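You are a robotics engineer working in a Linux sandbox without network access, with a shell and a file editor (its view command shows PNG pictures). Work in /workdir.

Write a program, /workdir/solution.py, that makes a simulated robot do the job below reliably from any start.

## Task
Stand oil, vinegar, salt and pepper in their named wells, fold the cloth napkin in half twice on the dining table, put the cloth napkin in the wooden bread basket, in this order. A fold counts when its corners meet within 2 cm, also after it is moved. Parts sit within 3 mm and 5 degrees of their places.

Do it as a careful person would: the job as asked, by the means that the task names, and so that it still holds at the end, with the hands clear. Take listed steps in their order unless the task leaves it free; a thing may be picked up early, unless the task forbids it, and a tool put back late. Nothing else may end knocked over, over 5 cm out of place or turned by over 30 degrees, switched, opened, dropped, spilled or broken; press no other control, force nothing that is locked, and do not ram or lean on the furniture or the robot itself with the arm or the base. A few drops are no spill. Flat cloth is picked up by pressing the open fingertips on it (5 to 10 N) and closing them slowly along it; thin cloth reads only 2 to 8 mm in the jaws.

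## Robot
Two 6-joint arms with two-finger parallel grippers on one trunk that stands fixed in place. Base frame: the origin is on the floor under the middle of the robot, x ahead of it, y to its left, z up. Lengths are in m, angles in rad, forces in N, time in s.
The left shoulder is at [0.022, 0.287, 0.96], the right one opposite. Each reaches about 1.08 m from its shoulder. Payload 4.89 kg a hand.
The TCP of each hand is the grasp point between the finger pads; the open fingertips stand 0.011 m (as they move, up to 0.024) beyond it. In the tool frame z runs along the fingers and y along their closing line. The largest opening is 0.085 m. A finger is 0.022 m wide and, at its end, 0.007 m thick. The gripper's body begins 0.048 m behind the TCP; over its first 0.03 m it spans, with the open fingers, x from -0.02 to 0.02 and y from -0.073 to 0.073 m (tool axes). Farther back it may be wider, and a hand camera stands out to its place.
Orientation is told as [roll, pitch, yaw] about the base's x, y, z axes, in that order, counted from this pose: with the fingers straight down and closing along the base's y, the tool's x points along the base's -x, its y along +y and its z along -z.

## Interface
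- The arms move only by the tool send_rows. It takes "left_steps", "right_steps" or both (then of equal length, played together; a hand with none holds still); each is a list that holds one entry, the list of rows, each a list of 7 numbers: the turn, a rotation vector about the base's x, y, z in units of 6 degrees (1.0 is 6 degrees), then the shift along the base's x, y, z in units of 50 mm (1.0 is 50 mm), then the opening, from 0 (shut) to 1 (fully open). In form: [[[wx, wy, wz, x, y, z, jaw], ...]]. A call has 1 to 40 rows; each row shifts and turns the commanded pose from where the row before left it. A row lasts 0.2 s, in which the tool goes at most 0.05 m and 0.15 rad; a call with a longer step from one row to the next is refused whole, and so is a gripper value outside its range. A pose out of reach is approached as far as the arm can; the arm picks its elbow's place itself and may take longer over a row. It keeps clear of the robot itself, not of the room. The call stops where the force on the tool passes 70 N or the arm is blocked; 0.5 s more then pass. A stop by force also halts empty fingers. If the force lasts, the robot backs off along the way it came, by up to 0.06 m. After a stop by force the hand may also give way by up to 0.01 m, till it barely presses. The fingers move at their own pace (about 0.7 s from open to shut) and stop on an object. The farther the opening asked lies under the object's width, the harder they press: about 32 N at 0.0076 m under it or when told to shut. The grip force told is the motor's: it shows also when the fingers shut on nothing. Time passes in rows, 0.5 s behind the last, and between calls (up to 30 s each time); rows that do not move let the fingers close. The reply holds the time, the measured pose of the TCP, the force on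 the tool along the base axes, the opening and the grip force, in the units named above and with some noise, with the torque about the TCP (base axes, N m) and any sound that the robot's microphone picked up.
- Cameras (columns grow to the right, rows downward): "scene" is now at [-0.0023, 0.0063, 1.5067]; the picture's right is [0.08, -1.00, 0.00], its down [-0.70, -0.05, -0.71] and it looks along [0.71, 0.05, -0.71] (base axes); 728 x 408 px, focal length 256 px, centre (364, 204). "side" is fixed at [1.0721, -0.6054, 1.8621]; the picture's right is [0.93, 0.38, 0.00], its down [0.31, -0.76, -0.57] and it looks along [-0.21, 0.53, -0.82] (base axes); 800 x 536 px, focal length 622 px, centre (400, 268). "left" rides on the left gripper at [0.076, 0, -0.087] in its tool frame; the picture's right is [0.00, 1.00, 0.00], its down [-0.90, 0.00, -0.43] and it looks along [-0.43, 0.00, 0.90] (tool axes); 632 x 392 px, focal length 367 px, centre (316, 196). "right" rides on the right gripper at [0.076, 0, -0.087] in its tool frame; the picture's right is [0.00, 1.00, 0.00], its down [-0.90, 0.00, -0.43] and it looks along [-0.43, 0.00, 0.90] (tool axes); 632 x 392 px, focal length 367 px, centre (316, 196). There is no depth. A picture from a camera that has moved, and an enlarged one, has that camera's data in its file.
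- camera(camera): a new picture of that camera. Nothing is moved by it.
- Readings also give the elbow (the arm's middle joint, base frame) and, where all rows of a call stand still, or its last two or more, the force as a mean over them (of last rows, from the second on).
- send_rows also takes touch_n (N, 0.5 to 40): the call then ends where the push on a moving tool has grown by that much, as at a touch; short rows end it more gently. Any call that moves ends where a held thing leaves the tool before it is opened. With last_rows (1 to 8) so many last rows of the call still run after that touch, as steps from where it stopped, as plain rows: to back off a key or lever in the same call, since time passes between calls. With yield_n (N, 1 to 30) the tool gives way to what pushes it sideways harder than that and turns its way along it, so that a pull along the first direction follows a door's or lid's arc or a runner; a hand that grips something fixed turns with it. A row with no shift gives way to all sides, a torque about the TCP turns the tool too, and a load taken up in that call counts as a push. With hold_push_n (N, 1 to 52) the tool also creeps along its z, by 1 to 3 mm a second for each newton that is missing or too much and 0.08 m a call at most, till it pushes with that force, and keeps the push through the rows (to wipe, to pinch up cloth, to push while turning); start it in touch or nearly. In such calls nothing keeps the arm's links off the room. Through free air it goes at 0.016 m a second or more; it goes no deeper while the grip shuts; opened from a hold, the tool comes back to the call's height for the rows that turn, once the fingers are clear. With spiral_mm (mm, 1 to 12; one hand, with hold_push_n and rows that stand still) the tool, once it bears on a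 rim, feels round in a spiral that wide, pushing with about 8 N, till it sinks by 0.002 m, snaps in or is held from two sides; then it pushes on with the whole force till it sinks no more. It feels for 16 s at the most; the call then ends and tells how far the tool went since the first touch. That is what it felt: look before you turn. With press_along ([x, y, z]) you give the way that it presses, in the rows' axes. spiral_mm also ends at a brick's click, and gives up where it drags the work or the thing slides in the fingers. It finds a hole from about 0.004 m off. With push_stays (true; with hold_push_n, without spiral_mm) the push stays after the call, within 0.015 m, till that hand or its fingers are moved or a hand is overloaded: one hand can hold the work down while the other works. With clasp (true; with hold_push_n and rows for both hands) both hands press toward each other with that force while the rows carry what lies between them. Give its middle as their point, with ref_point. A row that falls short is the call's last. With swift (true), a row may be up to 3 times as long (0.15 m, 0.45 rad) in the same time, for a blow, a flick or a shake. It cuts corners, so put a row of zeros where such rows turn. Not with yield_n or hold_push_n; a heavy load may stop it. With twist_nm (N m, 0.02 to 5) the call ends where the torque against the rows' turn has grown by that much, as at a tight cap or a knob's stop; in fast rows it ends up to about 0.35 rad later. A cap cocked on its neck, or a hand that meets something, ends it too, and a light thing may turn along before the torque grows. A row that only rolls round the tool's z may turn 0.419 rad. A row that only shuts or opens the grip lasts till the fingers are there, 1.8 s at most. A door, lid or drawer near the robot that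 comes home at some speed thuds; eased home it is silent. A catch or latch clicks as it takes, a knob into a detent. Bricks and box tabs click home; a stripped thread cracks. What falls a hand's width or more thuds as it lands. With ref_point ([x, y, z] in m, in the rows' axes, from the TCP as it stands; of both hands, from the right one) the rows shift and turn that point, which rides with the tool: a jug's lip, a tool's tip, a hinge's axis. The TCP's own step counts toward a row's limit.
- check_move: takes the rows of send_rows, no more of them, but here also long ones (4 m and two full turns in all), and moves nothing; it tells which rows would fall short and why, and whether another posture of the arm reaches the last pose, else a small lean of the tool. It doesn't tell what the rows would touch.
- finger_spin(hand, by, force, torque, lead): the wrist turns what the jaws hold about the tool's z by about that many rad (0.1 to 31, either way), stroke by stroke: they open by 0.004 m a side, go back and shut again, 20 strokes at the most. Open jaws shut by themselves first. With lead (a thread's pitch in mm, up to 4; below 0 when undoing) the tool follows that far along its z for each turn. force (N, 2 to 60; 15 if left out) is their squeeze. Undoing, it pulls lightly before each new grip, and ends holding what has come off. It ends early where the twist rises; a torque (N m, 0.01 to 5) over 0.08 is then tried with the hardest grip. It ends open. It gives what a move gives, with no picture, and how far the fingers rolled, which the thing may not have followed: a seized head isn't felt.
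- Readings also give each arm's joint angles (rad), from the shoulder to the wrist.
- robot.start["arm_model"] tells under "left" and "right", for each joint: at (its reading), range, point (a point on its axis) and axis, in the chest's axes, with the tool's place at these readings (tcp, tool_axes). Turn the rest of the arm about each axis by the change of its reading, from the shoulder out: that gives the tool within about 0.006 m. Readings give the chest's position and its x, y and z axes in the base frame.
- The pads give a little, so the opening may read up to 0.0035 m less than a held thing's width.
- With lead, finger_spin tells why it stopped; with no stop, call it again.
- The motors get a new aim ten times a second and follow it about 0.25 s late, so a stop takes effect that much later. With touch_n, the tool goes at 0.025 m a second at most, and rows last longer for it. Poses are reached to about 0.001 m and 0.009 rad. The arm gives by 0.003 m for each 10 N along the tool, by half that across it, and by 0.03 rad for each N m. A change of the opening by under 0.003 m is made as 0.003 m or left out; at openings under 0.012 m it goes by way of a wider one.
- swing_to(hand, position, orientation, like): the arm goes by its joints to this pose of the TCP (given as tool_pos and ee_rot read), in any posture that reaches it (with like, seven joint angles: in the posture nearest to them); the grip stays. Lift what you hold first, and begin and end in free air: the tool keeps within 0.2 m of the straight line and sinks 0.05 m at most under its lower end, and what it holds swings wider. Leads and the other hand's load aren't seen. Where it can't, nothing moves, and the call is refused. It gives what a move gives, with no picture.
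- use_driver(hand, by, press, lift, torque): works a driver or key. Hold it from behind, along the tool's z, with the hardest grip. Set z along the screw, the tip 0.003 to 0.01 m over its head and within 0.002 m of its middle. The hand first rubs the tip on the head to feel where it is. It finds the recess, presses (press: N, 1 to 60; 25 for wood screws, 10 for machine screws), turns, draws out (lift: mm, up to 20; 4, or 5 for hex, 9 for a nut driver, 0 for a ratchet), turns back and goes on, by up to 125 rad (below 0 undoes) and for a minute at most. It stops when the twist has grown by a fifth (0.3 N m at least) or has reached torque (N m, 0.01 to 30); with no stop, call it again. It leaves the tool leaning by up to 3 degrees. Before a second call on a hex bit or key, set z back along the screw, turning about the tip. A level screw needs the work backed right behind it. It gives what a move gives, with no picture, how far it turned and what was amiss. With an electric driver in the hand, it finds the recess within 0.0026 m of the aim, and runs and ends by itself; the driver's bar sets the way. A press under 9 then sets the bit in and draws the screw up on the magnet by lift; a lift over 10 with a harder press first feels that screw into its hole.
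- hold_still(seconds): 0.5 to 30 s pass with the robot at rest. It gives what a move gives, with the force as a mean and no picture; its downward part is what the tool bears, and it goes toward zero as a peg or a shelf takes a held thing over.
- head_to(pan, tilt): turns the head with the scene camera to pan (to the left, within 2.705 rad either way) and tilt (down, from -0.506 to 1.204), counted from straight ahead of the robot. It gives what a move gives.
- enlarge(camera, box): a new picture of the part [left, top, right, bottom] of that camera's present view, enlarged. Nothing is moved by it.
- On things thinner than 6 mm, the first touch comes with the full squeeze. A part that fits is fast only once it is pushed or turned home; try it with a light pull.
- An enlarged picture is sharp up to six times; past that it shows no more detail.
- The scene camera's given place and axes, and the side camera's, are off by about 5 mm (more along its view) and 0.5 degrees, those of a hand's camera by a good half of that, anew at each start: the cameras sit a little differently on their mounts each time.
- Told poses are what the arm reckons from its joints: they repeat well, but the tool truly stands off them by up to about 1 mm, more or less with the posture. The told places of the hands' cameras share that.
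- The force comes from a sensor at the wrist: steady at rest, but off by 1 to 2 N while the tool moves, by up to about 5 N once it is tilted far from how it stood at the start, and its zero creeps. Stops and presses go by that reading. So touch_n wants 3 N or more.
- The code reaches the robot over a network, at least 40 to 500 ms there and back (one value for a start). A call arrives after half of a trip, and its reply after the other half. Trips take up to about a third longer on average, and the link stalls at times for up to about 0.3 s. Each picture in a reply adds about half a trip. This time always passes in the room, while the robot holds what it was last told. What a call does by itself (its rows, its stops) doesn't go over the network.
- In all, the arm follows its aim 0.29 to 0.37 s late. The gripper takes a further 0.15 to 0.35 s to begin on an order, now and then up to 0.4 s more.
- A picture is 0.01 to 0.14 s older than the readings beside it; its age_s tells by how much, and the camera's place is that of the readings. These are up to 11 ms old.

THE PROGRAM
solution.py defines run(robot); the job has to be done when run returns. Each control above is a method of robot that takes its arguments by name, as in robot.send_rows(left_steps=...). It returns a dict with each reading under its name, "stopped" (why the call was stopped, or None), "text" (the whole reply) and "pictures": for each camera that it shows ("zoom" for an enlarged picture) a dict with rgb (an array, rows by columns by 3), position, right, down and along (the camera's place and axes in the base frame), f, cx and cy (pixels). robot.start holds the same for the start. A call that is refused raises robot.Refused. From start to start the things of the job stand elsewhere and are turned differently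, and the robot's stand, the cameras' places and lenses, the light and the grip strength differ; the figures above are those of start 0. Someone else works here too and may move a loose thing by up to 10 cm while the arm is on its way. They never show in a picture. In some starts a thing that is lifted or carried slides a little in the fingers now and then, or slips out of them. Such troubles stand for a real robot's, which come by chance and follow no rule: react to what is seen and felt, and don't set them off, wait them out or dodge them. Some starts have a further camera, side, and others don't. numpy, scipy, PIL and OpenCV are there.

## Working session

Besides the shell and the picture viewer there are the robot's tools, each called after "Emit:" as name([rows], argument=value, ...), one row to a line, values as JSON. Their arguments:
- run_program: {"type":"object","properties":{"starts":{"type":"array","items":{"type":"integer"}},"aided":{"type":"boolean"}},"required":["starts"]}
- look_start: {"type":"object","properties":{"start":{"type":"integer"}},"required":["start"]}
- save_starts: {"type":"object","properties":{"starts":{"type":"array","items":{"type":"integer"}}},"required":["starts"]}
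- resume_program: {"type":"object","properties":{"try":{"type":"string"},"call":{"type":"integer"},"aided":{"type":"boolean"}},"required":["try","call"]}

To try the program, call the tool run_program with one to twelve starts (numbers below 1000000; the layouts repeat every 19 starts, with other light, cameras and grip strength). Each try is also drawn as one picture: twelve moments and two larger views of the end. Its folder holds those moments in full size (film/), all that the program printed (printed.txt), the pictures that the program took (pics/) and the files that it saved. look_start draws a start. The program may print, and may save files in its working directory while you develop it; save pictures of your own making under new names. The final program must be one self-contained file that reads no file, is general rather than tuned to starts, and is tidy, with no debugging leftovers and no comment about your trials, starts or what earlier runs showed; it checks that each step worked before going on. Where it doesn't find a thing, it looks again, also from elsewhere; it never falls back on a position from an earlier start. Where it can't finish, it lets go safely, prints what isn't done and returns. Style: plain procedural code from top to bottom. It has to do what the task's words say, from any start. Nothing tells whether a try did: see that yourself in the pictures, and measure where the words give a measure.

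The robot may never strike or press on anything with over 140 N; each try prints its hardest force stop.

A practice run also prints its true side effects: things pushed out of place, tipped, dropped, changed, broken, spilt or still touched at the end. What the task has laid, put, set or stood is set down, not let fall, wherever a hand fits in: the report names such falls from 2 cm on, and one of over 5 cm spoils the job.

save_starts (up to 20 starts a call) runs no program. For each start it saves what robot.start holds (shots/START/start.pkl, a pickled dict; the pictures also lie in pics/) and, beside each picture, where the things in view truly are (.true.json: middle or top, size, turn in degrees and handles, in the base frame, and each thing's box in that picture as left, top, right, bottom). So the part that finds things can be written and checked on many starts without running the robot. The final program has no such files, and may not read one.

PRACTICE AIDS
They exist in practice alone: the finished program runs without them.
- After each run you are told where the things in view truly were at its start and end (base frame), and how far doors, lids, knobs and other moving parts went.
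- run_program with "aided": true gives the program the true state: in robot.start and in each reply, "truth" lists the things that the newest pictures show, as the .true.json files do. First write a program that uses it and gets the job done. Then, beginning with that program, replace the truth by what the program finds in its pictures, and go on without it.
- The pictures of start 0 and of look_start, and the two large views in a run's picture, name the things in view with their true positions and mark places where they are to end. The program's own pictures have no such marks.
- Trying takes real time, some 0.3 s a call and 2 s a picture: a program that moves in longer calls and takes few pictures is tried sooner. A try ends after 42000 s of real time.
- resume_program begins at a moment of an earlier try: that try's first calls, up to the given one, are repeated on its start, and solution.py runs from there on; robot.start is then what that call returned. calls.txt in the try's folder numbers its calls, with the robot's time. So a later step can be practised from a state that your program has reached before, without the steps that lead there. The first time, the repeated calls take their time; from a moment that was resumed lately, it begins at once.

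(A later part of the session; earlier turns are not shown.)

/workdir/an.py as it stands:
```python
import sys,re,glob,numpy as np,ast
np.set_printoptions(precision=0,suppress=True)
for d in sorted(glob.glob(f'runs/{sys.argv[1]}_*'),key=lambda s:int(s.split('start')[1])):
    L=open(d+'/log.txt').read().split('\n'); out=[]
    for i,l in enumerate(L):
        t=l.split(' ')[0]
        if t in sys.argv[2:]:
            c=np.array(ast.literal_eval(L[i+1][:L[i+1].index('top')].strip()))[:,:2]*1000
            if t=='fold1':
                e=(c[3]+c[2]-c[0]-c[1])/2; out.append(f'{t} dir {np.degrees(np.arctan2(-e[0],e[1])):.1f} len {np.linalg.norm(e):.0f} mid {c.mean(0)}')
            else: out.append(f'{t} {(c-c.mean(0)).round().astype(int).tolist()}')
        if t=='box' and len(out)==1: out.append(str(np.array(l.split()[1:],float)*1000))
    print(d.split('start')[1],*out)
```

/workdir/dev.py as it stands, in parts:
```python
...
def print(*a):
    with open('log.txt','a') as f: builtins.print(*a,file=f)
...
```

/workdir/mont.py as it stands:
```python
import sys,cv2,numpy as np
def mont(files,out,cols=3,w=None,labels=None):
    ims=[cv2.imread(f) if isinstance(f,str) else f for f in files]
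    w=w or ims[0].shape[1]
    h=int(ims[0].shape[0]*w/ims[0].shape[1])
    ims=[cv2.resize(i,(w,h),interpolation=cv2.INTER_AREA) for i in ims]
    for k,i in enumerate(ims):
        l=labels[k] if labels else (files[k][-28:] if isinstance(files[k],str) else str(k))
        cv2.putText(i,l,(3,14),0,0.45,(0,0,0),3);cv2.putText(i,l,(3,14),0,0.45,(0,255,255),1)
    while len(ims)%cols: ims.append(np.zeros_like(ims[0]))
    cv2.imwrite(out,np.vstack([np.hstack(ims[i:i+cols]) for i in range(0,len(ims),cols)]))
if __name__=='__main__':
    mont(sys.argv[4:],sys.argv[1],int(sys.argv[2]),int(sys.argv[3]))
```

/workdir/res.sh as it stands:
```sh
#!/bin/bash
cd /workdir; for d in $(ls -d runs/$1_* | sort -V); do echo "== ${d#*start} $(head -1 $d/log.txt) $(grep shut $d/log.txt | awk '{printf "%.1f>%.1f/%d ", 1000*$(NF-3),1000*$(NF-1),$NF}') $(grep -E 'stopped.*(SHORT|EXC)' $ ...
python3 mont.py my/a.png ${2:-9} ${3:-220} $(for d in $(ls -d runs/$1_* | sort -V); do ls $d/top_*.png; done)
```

```bash
cd /workdir; ./res.sh 011 9 200; for s in 6 25 44; do grep -E "^  (push|hold|rim)|^     R|bread" runs/011_start$s/log.txt | tr '\n' ' ' | sed -e 's/  */ /g' | cut -c1-900; echo; grep -A1 "^pushed " runs/011_start$s/log.txt | tail -1 | cut -c1-150; done
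```

```text
== 0 ('-', 60, 8, 45, 0) 2.0>2.0/12 2.0>2.0/10 6.7>2.3/31 3.2>3.2/32  
1 NR-FR [2 -3] NL-FL [-1 -4] 0.761 | 2 NR-FR [5 -4] NL-FL [-4 -3] FL-FR [-4 6] NL-NR [-13 7] top 0.773 max 15| 3 NR-FR [6 -2] NL-FL [-2 7] FL-FR [-8 -12] NL-NR [-16 -3] top 0.779 max 17|
== 1 ('-', 60, 12, 45, 6) 2.0>2.0/9 2.0>2.0/9 5.9>2.3/19 6.5>5.2/3  
1 NR-FR [2 -5] NL-FL [0 -4] 0.762 | 2 NR-FR [4 -7] NL-FL [-5 -15] FL-FR [-2 19] NL-NR [-11 11] top 0.772 max 27| 3 NR-FR [14 -2] NL-FL [17 5] FL-FR [-16 4] NL-NR [-13 11] top 0.783 max 31|
== 2 ('-', 60, 8, 45, 6) 2.0>2.0/12 2.0>2.0/18 6.0>2.5/41 4.5>2.7/41  
1 NR-FR [2 -4] NL-FL [-1 -4] 0.763 | 2 NR-FR [3 -9] NL-FL [-7 -5] FL-FR [1 7] NL-NR [-9 11] top 0.77 max 16| 3 NR-FR [4 -14] NL-FL [-3 3] FL-FR [-5 -8] NL-NR [-12 9] top 0.78 max 15|
== 3 ('-', 65, 12, 45, 0) 2.0>2.0/15 2.0>2.0/16 7.7>2.4/33 3.6>3.6/12  
1 NR-FR [2 -5] NL-FL [1 -5] 0.762 | 2 NR-FR [8 -4] NL-FL [-3 -3] FL-FR [0 9] NL-NR [-11 10] top 0.768 max 15| 3 NR-FR [5 -4] NL-FL [-1 4] FL-FR [-6 -7] NL-NR [-12 1] top 0.779 max 12|
== 4 ('-', 65, 8, 40, 0) 2.1>2.1/17 2.1>2.1/9 2.3>2.3/36 4.8>4.8/25  
1 NR-FR [2 -5] NL-FL [0 -5] 0.762 | 2 NR-FR [2 -6] NL-FL [-4 -1] FL-FR [-1 6] NL-NR [-7 11] top 0.769 max 13| 3 NR-FR [4 -4] NL-FL [-1 7] FL-FR [-1 -4] NL-NR [-6 7] top 0.775 max 9|
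== 5 ('-', 70, 12, 40, 6) 1.6>1.6/35 2.0>2.0/14 3.2>2.4/35 8.0>2.8/36  
1 NR-FR [2 -5] NL-FL [-1 -5] 0.762 | 2 NR-FR [2 -7] NL-FL [-6 -7] FL-FR [8 6] NL-NR [0 6] top 0.787 max 14| 3 NR-FR [5 -4] NL-FL [-3 1] FL-FR [12 -23] NL-NR [4 -18] top 0.775 max 26|
== 6 ('v', 65, 8, 45, 0) 2.2>2.2/7 2.2>2.2/15    stopped SHORT right [ 0.9105 -0.0428  0.9   ] [ 0.8915 -0.0615  0.9075]
  stopped SHORT right [ 0.9105 -0.0428  0.78  ] [ 0.9058 -0.047   0.801 ]
  stopped SHORT left [0.8578 0.4556 0.888 ] [0.8584 0.4571 0.8597]
  stopped SHORT right [ 0.9068 -0.0438  0.9242] [ 0.9034 -0.0477  0.8335]
1 NR-FR [3 -2] NL-FL [-8 0] 0.762 |
== 7 ('-', 70, 8, 45, 0) 2.0>2.0/10 2.0>2.0/7 4.0>2.3/35 3.6>3.6/34  
1 NR-FR [2 -4] NL-FL [-1 -5] 0.769 | 2 NR-FR [1 -7] NL-FL [-4 -15] FL-FR [11 26] NL-NR [6 18] top 0.781 max 34| 3 NR-FR [5 -7] NL-FL [-2 9] FL-FR [12 3] NL-NR [5 19] top 0.788 max 20|
== 8 ('-', 75, 12, 45, 6) 1.9>1.9/9 1.9>1.9/18 5.6>2.9/35 4.8>3.2/36  
1 NR-FR [2 -4] NL-FL [-1 -4] 0.768 | 2 NR-FR [3 -6] NL-FL [-4 -5] FL-FR [8 10] NL-NR [1 11] top 0.798 max 17| 3 NR-FR [-1 -9] NL-FL [-3 0] FL-FR [13 -3] NL-NR [11 6] top 0.8 max 15|
== 9 ('-', 75, 15, 50, 6) 2.0>2.0/27 2.0>2.0/8 4.0>3.2/27 6.4>5.2/27  
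1 NR-FR [2 -4] NL-FL [-2 -4] 0.767 | 2 NR-FR [1 -9] NL-FL [-8 -9] FL-FR [-23 -12] NL-NR [-32 -12] top 0.777 max 37| 3 NR-FR [-2 -9] NL-FL [-6 -1] FL-FR [-22 -2] NL-NR [-26 6] top 0.789 max 28|
== 25 ('diag', 65, 8, 45, 0) 1.9>1.9/22 1.5>1.5/28    stopped SHORT right [ 0.9105 -0.0428  0.9   ] [ 0.8926 -0.0634  0.909 ]
  stopped SHORT right [ 0.9105 -0.0428  0.78  ] [ 0.9056 -0.0476  0.8022]
  stopped SHORT left [0.7733 0.463  0.8874] [0.7731 0.4654 0.861 ]
  stopped SHORT right [ 0.9051 -0.0481  0.9239] [ 0.903  -0.0483  0.8346]
1 NR-FR [1 6] NL-FL [-27 2] 0.773 |
== 44 ('lift', 65, 8, 45, 0) 2.0>2.0/14 2.0>2.0/9    stopped SHORT right [ 0.9105 -0.0428  0.9   ] [ 0.8896 -0.0581  0.9073]
  stopped SHORT right [ 0.9105 -0.0428  0.78  ] [ 0.9037 -0.048   0.8117]
  stopped SHORT left [0.8611 0.4807 0.8884] [0.8617 0.4821 0.8627]
  stopped SHORT right [ 0.9049 -0.0453  0.9252] [ 0.9029 -0.0489  0.8354]
1 NR-FR [2 -2] NL-FL [-6 0] 0.762 |
 hold 8.4 [ 0.9052 -0.0468 0.7746] [-1.0, -0.2, 15.2] 0.0259 None push 11.1 [0.8599 0.4203 0.7877] [-0.3, -0.3, 0.3] 0.0 None R [-2.8, -0.4, 24.6] push 12.7 [0.86 0.4273 0.7881] [-0.2, -2.5, 0.4] 0.0 None R [-2.7, 0.0, 24.5] push 14.4 [0.8587 0.4344 0.788 ] [0.2, -5.6, 0.6] 0.0 None R [-2.9, 0.0, 24.3] push 16.1 [0.8583 0.4421 0.7872] [0.6, -8.0, -1.2] 0.0 None R [-3.8, 2.7, 23.9] push 17.8 [0.8574 0.4486 0.7872] [1.1, -11.1, -0.8] 0.0 None R [-2.8, 6.1, 23.9] push 20.4 [0.8574 0.4606 0.788 ] [0.0, -0.1, 0.1] 0.0 None R [-1.9, 4.7, 24.1] {'name': 'wooden bread basket', 'top': [0.801, 0.37, 0.754], 'size': [0.214, 0.214], 'yaw': -98.0} 

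      [[0.687, -0.112, 0.751], [0.988, -0.088, 0.751], [0.967, 0.208, 0.751], [0.677, 0.192, 0.751]] top 0.761 open 0.99 {}
 hold 9.2 [ 0.9051 -0.0483 0.774 ] [-0.6, 0.4, 14.3] 0.0248 None push 11.6 [0.7862 0.4322 0.7884] [0.1, 0.0, -0.3] 0.0 None R [-2.0, 0.0, 23.8] push 13.0 [0.7833 0.4395 0.7881] [0.2, -0.1, 0.1] 0.0 None R [-1.8, -0.4, 23.5] push 14.5 [0.7803 0.4456 0.788 ] [-0.2, -2.3, 0.4] 0.0 None R [-2.1, 0.1, 23.9] push 15.9 [0.7775 0.4532 0.7876] [1.2, -4.2, 0.0] 0.0 None R [-2.7, 0.1, 23.9] push 17.4 [0.7742 0.4602 0.7877] [0.5, -4.3, 0.3] 0.0 None R [-2.6, 0.0, 23.5] push 18.8 [0.7714 0.4676 0.7874] [0.4, -5.4, 0.8] 0.0 None R [-3.0, 0.3, 23.9] {'name': 'wooden bread basket', 'top': [0.792, 0.358, 0.754], 'size': [0.214, 0.214], 'yaw': -111.0} 

      [[0.691, -0.126, 0.751], [0.984, -0.063, 0.751], [0.921, 0.233, 0.751], [0.64, 0.174, 0.751]] top 0.764 open 0.99 {}
 rim 8.3 [0.8635 0.4383 0.7887] [-0.9, 1.3, -0.2] 0.0053 None hold 10.3 [ 0.9039 -0.0479 0.7757] [-0.1, 0.0, 0.1] 0.0255 None push 12.9 [0.8626 0.4451 0.7973] [0.2, -1.6, -4.0] 0.0048 None R [-3.0, -0.8, 22.6] push 14.1 [0.8625 0.4511 0.7967] [0.8, -5.8, -3.4] 0.0048 None R [-3.1, 1.6, 22.3] push 15.2 [0.8623 0.4582 0.797 ] [1.2, -8.5, -2.8] 0.0048 None R [-3.2, 4.1, 22.0] push 17.3 [0.8622 0.4701 0.7965] [0.4, 0.7, -2.7] 0.0048 None R [-2.9, 3.6, 21.5] push 18.4 [0.8609 0.4776 0.7964] [0.0, 0.6, -2.4] 0.0048 None R [-3.0, 3.5, 21.9] push 20.3 [0.8607 0.4856 0.7959] [0.0, 0.2, -3.4] 0.0048 None R [-2.3, 3.1, 21.3] {'name': 'wooden bread basket', 'top': [0.791, 0.385, 0.754], 'size': [0.214, 0.214], 'yaw': -101.0} 

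      [[0.685, -0.117, 0.751], [0.986, -0.089, 0.751], [0.961, 0.206, 0.751], [0.67, 0.187, 0.751]] top 0.761 open 0.99 {}
```

View /workdir/my/a.png

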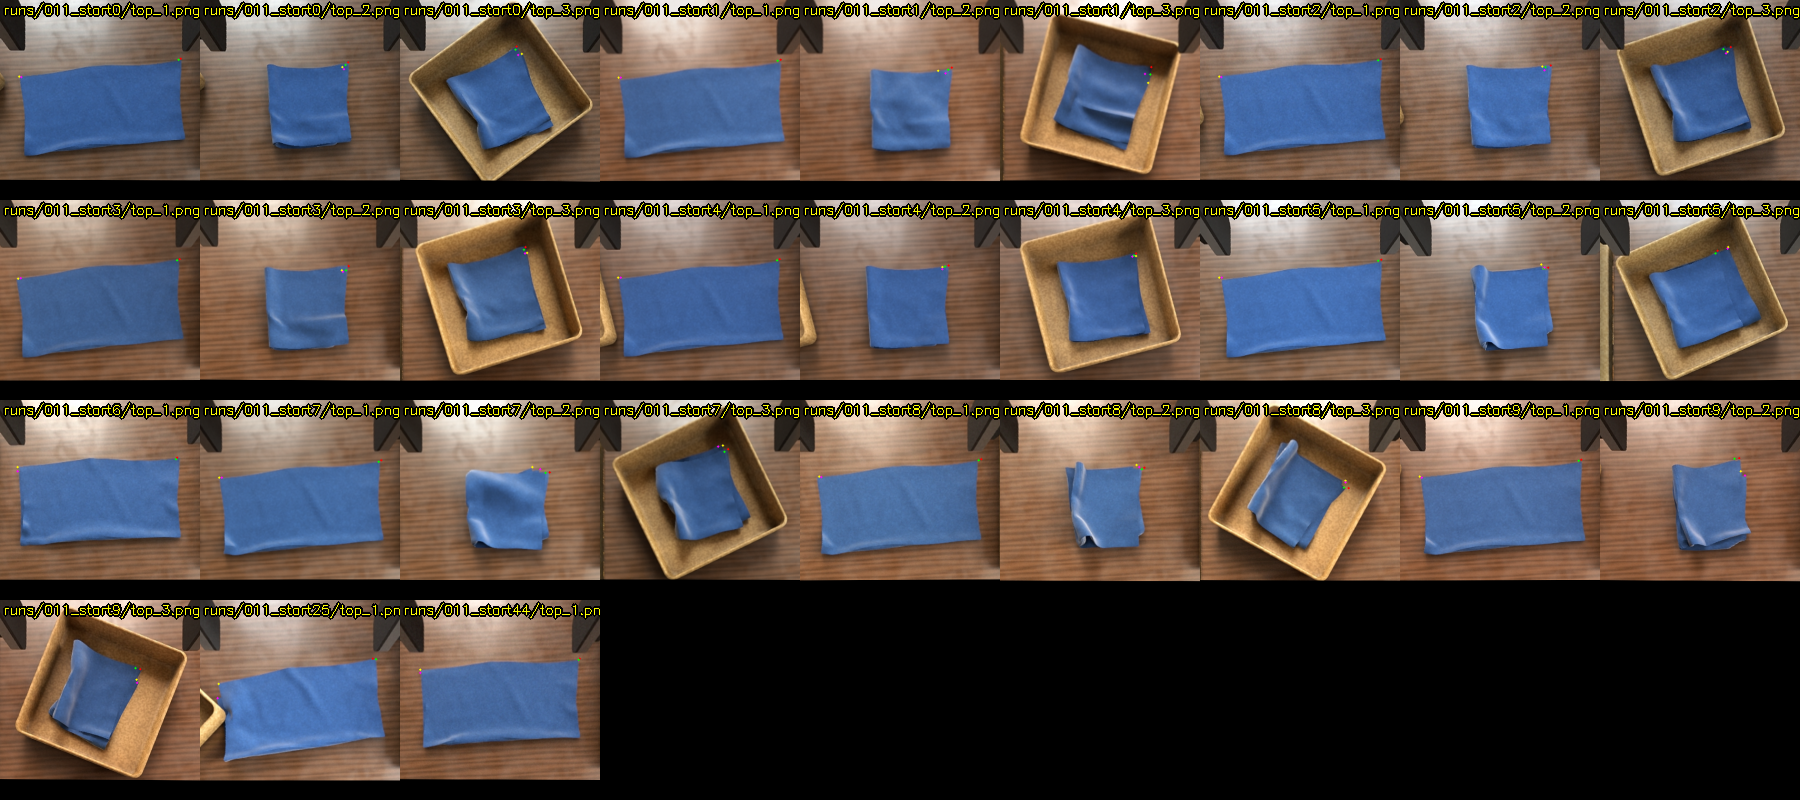

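```bash
cd /workdir
ls runs | tail -3; python3 an.py 011 hang2 end2 fold2 | cut -c1-200; for s in 1 7 5; do grep -E "^tm|shut left" runs/011_start$s/log.txt | cut -c1-140; done; python3 mont.py my/a.png 6 300 $(for s in 0 1 2 3 4 5 7 8 9; do ls runs/011_start$s/pics/*zoom*.png | sed -n 1,2p; done)
```

```text
011_start7
011_start8
011_start9
0 hang2 [[10, -1], [-8, -15], [0, 11], [-2, 5]] end2 [[10, -1], [-8, -15], [0, 11], [-2, 5]] fold2 [[7, -5], [2, -1], [-2, 5], [-6, 2]]
1 hang2 [[6, 4], [-10, -20], [6, 10], [-2, 8]] end2 [[6, 4], [-10, -20], [6, 10], [-2, 8]] fold2 [[5, -11], [1, -4], [-1, 15], [-6, 0]]
2 hang2 [[5, 5], [-7, -27], [4, 13], [-3, 8]] end2 [[5, 5], [-7, -27], [4, 13], [-3, 8]] fold2 [[4, -9], [0, 0], [2, 7], [-6, 2]]
3 hang2 [[6, 2], [-4, -18], [1, 9], [-2, 7]] end2 [[6, 2], [-4, -18], [1, 9], [-2, 7]] fold2 [[7, -7], [-1, -3], [-1, 6], [-4, 3]]
4 hang2 [[2, 0], [-3, -12], [0, 6], [0, 6]] end2 [[2, 0], [-3, -12], [0, 6], [0, 6]] fold2 [[3, -7], [1, -1], [0, 5], [-4, 4]]
5 hang2 [[0, -16], [-2, -18], [2, 20], [0, 14]] end2 [[0, -16], [-2, -18], [2, 20], [0, 14]] fold2 [[-1, -6], [-3, 0], [5, 6], [-1, 0]]
6
7 hang2 [[-8, -5], [-12, -20], [12, 12], [9, 12]] end2 [[-8, -5], [-12, -20], [12, 12], [9, 12]] fold2 [[-4, -14], [-5, -8], [6, 18], [2, 4]]
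8 hang2 [[1, -22], [-1, -26], [-1, 24], [2, 24]] end2 [[1, -22], [-1, -26], [-1, 24], [2, 24]] fold2 [[-1, -8], [-4, -2], [4, 8], [0, 3]]
9 hang2 [[16, -15], [15, -22], [-13, 22], [-18, 15]] end2 [[16, -15], [15, -22], [-13, 22], [-18, 15]] fold2 [[14, 2], [13, 10], [-10, -2], [-18, -10]]
25
44
  shut left 14.8 182 [0.8063 0.1663 0.774 ] [-2.1, 0.8, 8.2] first 0.002 9.8 0.002 9.8
tm -0.044368587600517505 -0.04007135500981685
  shut left 46.5 708 [0.7554 0.0377 0.7833] [0.2, -0.1, -0.6] first 0.0059 7.5 0.0023 19.8
  shut left 75.0 1194 [0.7428 0.0801 0.7772] [0.0, -0.3, 1.1] first 0.0065 12.3 0.0052 3.5
  shut left 19.3 261 [0.8064 0.167  0.7746] [-1.2, 0.8, 6.1] first 0.002 7.9 0.002 7.9
tm -0.04177165537995238 -0.03558362732437514
  shut left 50.1 744 [0.7568 0.037  0.7795] [-0.2, -0.4, 0.2] first 0.004 12.5 0.0023 35.0
  shut left 70.6 1086 [0.7436 0.0867 0.7754] [0.4, -0.2, 6.1] first 0.0036 34.6 0.0036 34.6
  shut left 15.7 183 [0.806  0.1671 0.7756] [-0.4, -0.5, 7.0] first 0.002 14.2 0.002 14.2
tm -0.04443013607895106 -0.041981937348518863
  shut left 43.7 561 [0.7567 0.037  0.7844] [-0.1, 0.0, 0.0] first 0.0032 35.6 0.0024 35.8
  shut left 73.1 1156 [0.7469 0.0756 0.7791] [0.0, 0.4, 0.5] first 0.008 4.1 0.0028 36.0
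```

View /workdir/my/a.png

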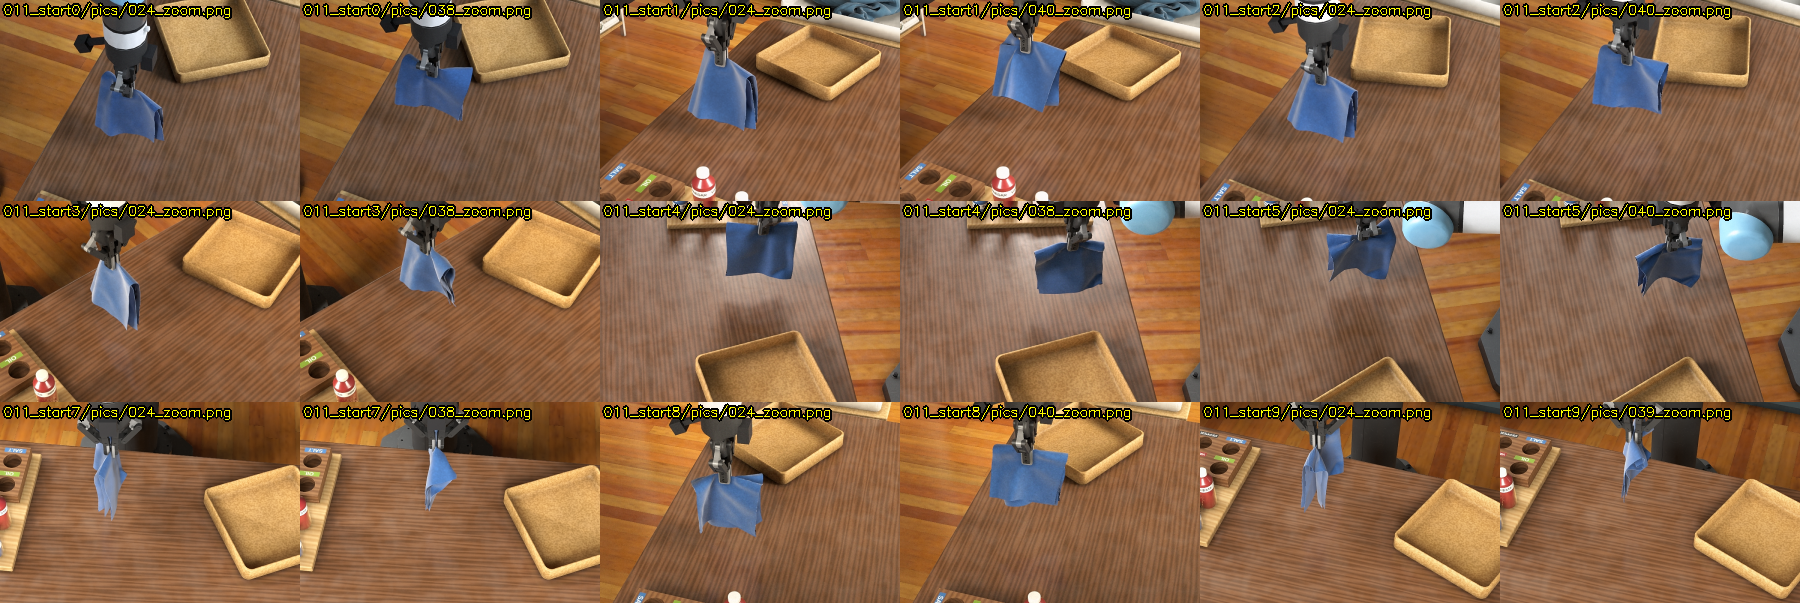

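```bash
cd /workdir
ls runs/010_start22/pics | grep right.png | tr '\n' ' '; python3 - <<'E'
import re,glob,ast,numpy as np
for d in sorted(glob.glob('/workdir/runs/010_*')):
    L=open(d+'/log.txt').read().split('\n'); o=[]
    for i,l in enumerate(L):
        if l.startswith('  over'):
            p=np.array(l[l.index('[')+1:l.index(']')].split(),float)
            try: t=ast.literal_eval(L[i+1].strip()); o.append((np.round((np.array(t['centre'])-p)*1000).astype(int).tolist(),t['tilt']))
            except Exception as e: o.append('-')
    print(d[-2:],o)
E
python3 mont.py my/a.png 4 470 $(ls runs/010_start22/pics/*right.png | sed -n '2,3p;6,7p;9,12p;19,22p')
```

```text
000_right.png 002_right.png 005_right.png 008_right.png 011_right.png 013_right.png 016_right.png 017_right.png 019_right.png 024_right.png 029_right.png 038_right.png 039_right.png 041_right.png 046_right.png 051_right.png 059_right.png 060_right.png 062_right.png 068_right.png 073_right.png 080_right.png 081_right.png 084_right.png 089_right.png 093_right.png 101_right.png 103_right.png 16 [([0, 0, -10], 1), ([1, 1, -10], 0), ([0, 1, -17], 0), ([0, 0, -15], 0)]
20 [([0, 1, -10], 0), ([-1, 0, -12], 0), ([-1, 0, -15], 0), ([0, 0, -15], 0)]
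21 [([0, -1, -13], 0), ([85, 82, -41], 0), ([0, 0, -15], 0), ([0, 0, -14], 1)]
22 [([0, 0, -10], 0), ([0, 1, -11], 0), ([0, 1, -16], 0), ([0, 0, -14], 1)]
23 [([-1, -1, -10], 0), ([0, 0, -10], 1), ([-1, 0, -14], 0), ([0, 0, -15], 0)]
24 [([1, 0, -11], 0), ([0, 0, -10], 0), ([0, 0, -15], 1), ([0, 1, -15], 0)]
25 [([0, 0, -10], 0), ([1, 0, -11], 0), ([0, 0, -15], 1), ([1, 1, -15], 0)]
26 [([0, 0, -10], 0), ([0, -1, -10], 0), ([0, 0, -15], 0), ([0, 0, -15], 0)]
44 [([0, 0, -10], 1), ([0, -1, -10], 0), ([1, 0, -15], 0), ([0, 0, -14], 0)]
t6 [([0, -1, -11], 0), ([0, 0, -10], 0), ([162, 11, -46], 0), ([0, 0, -15], 0)]
```

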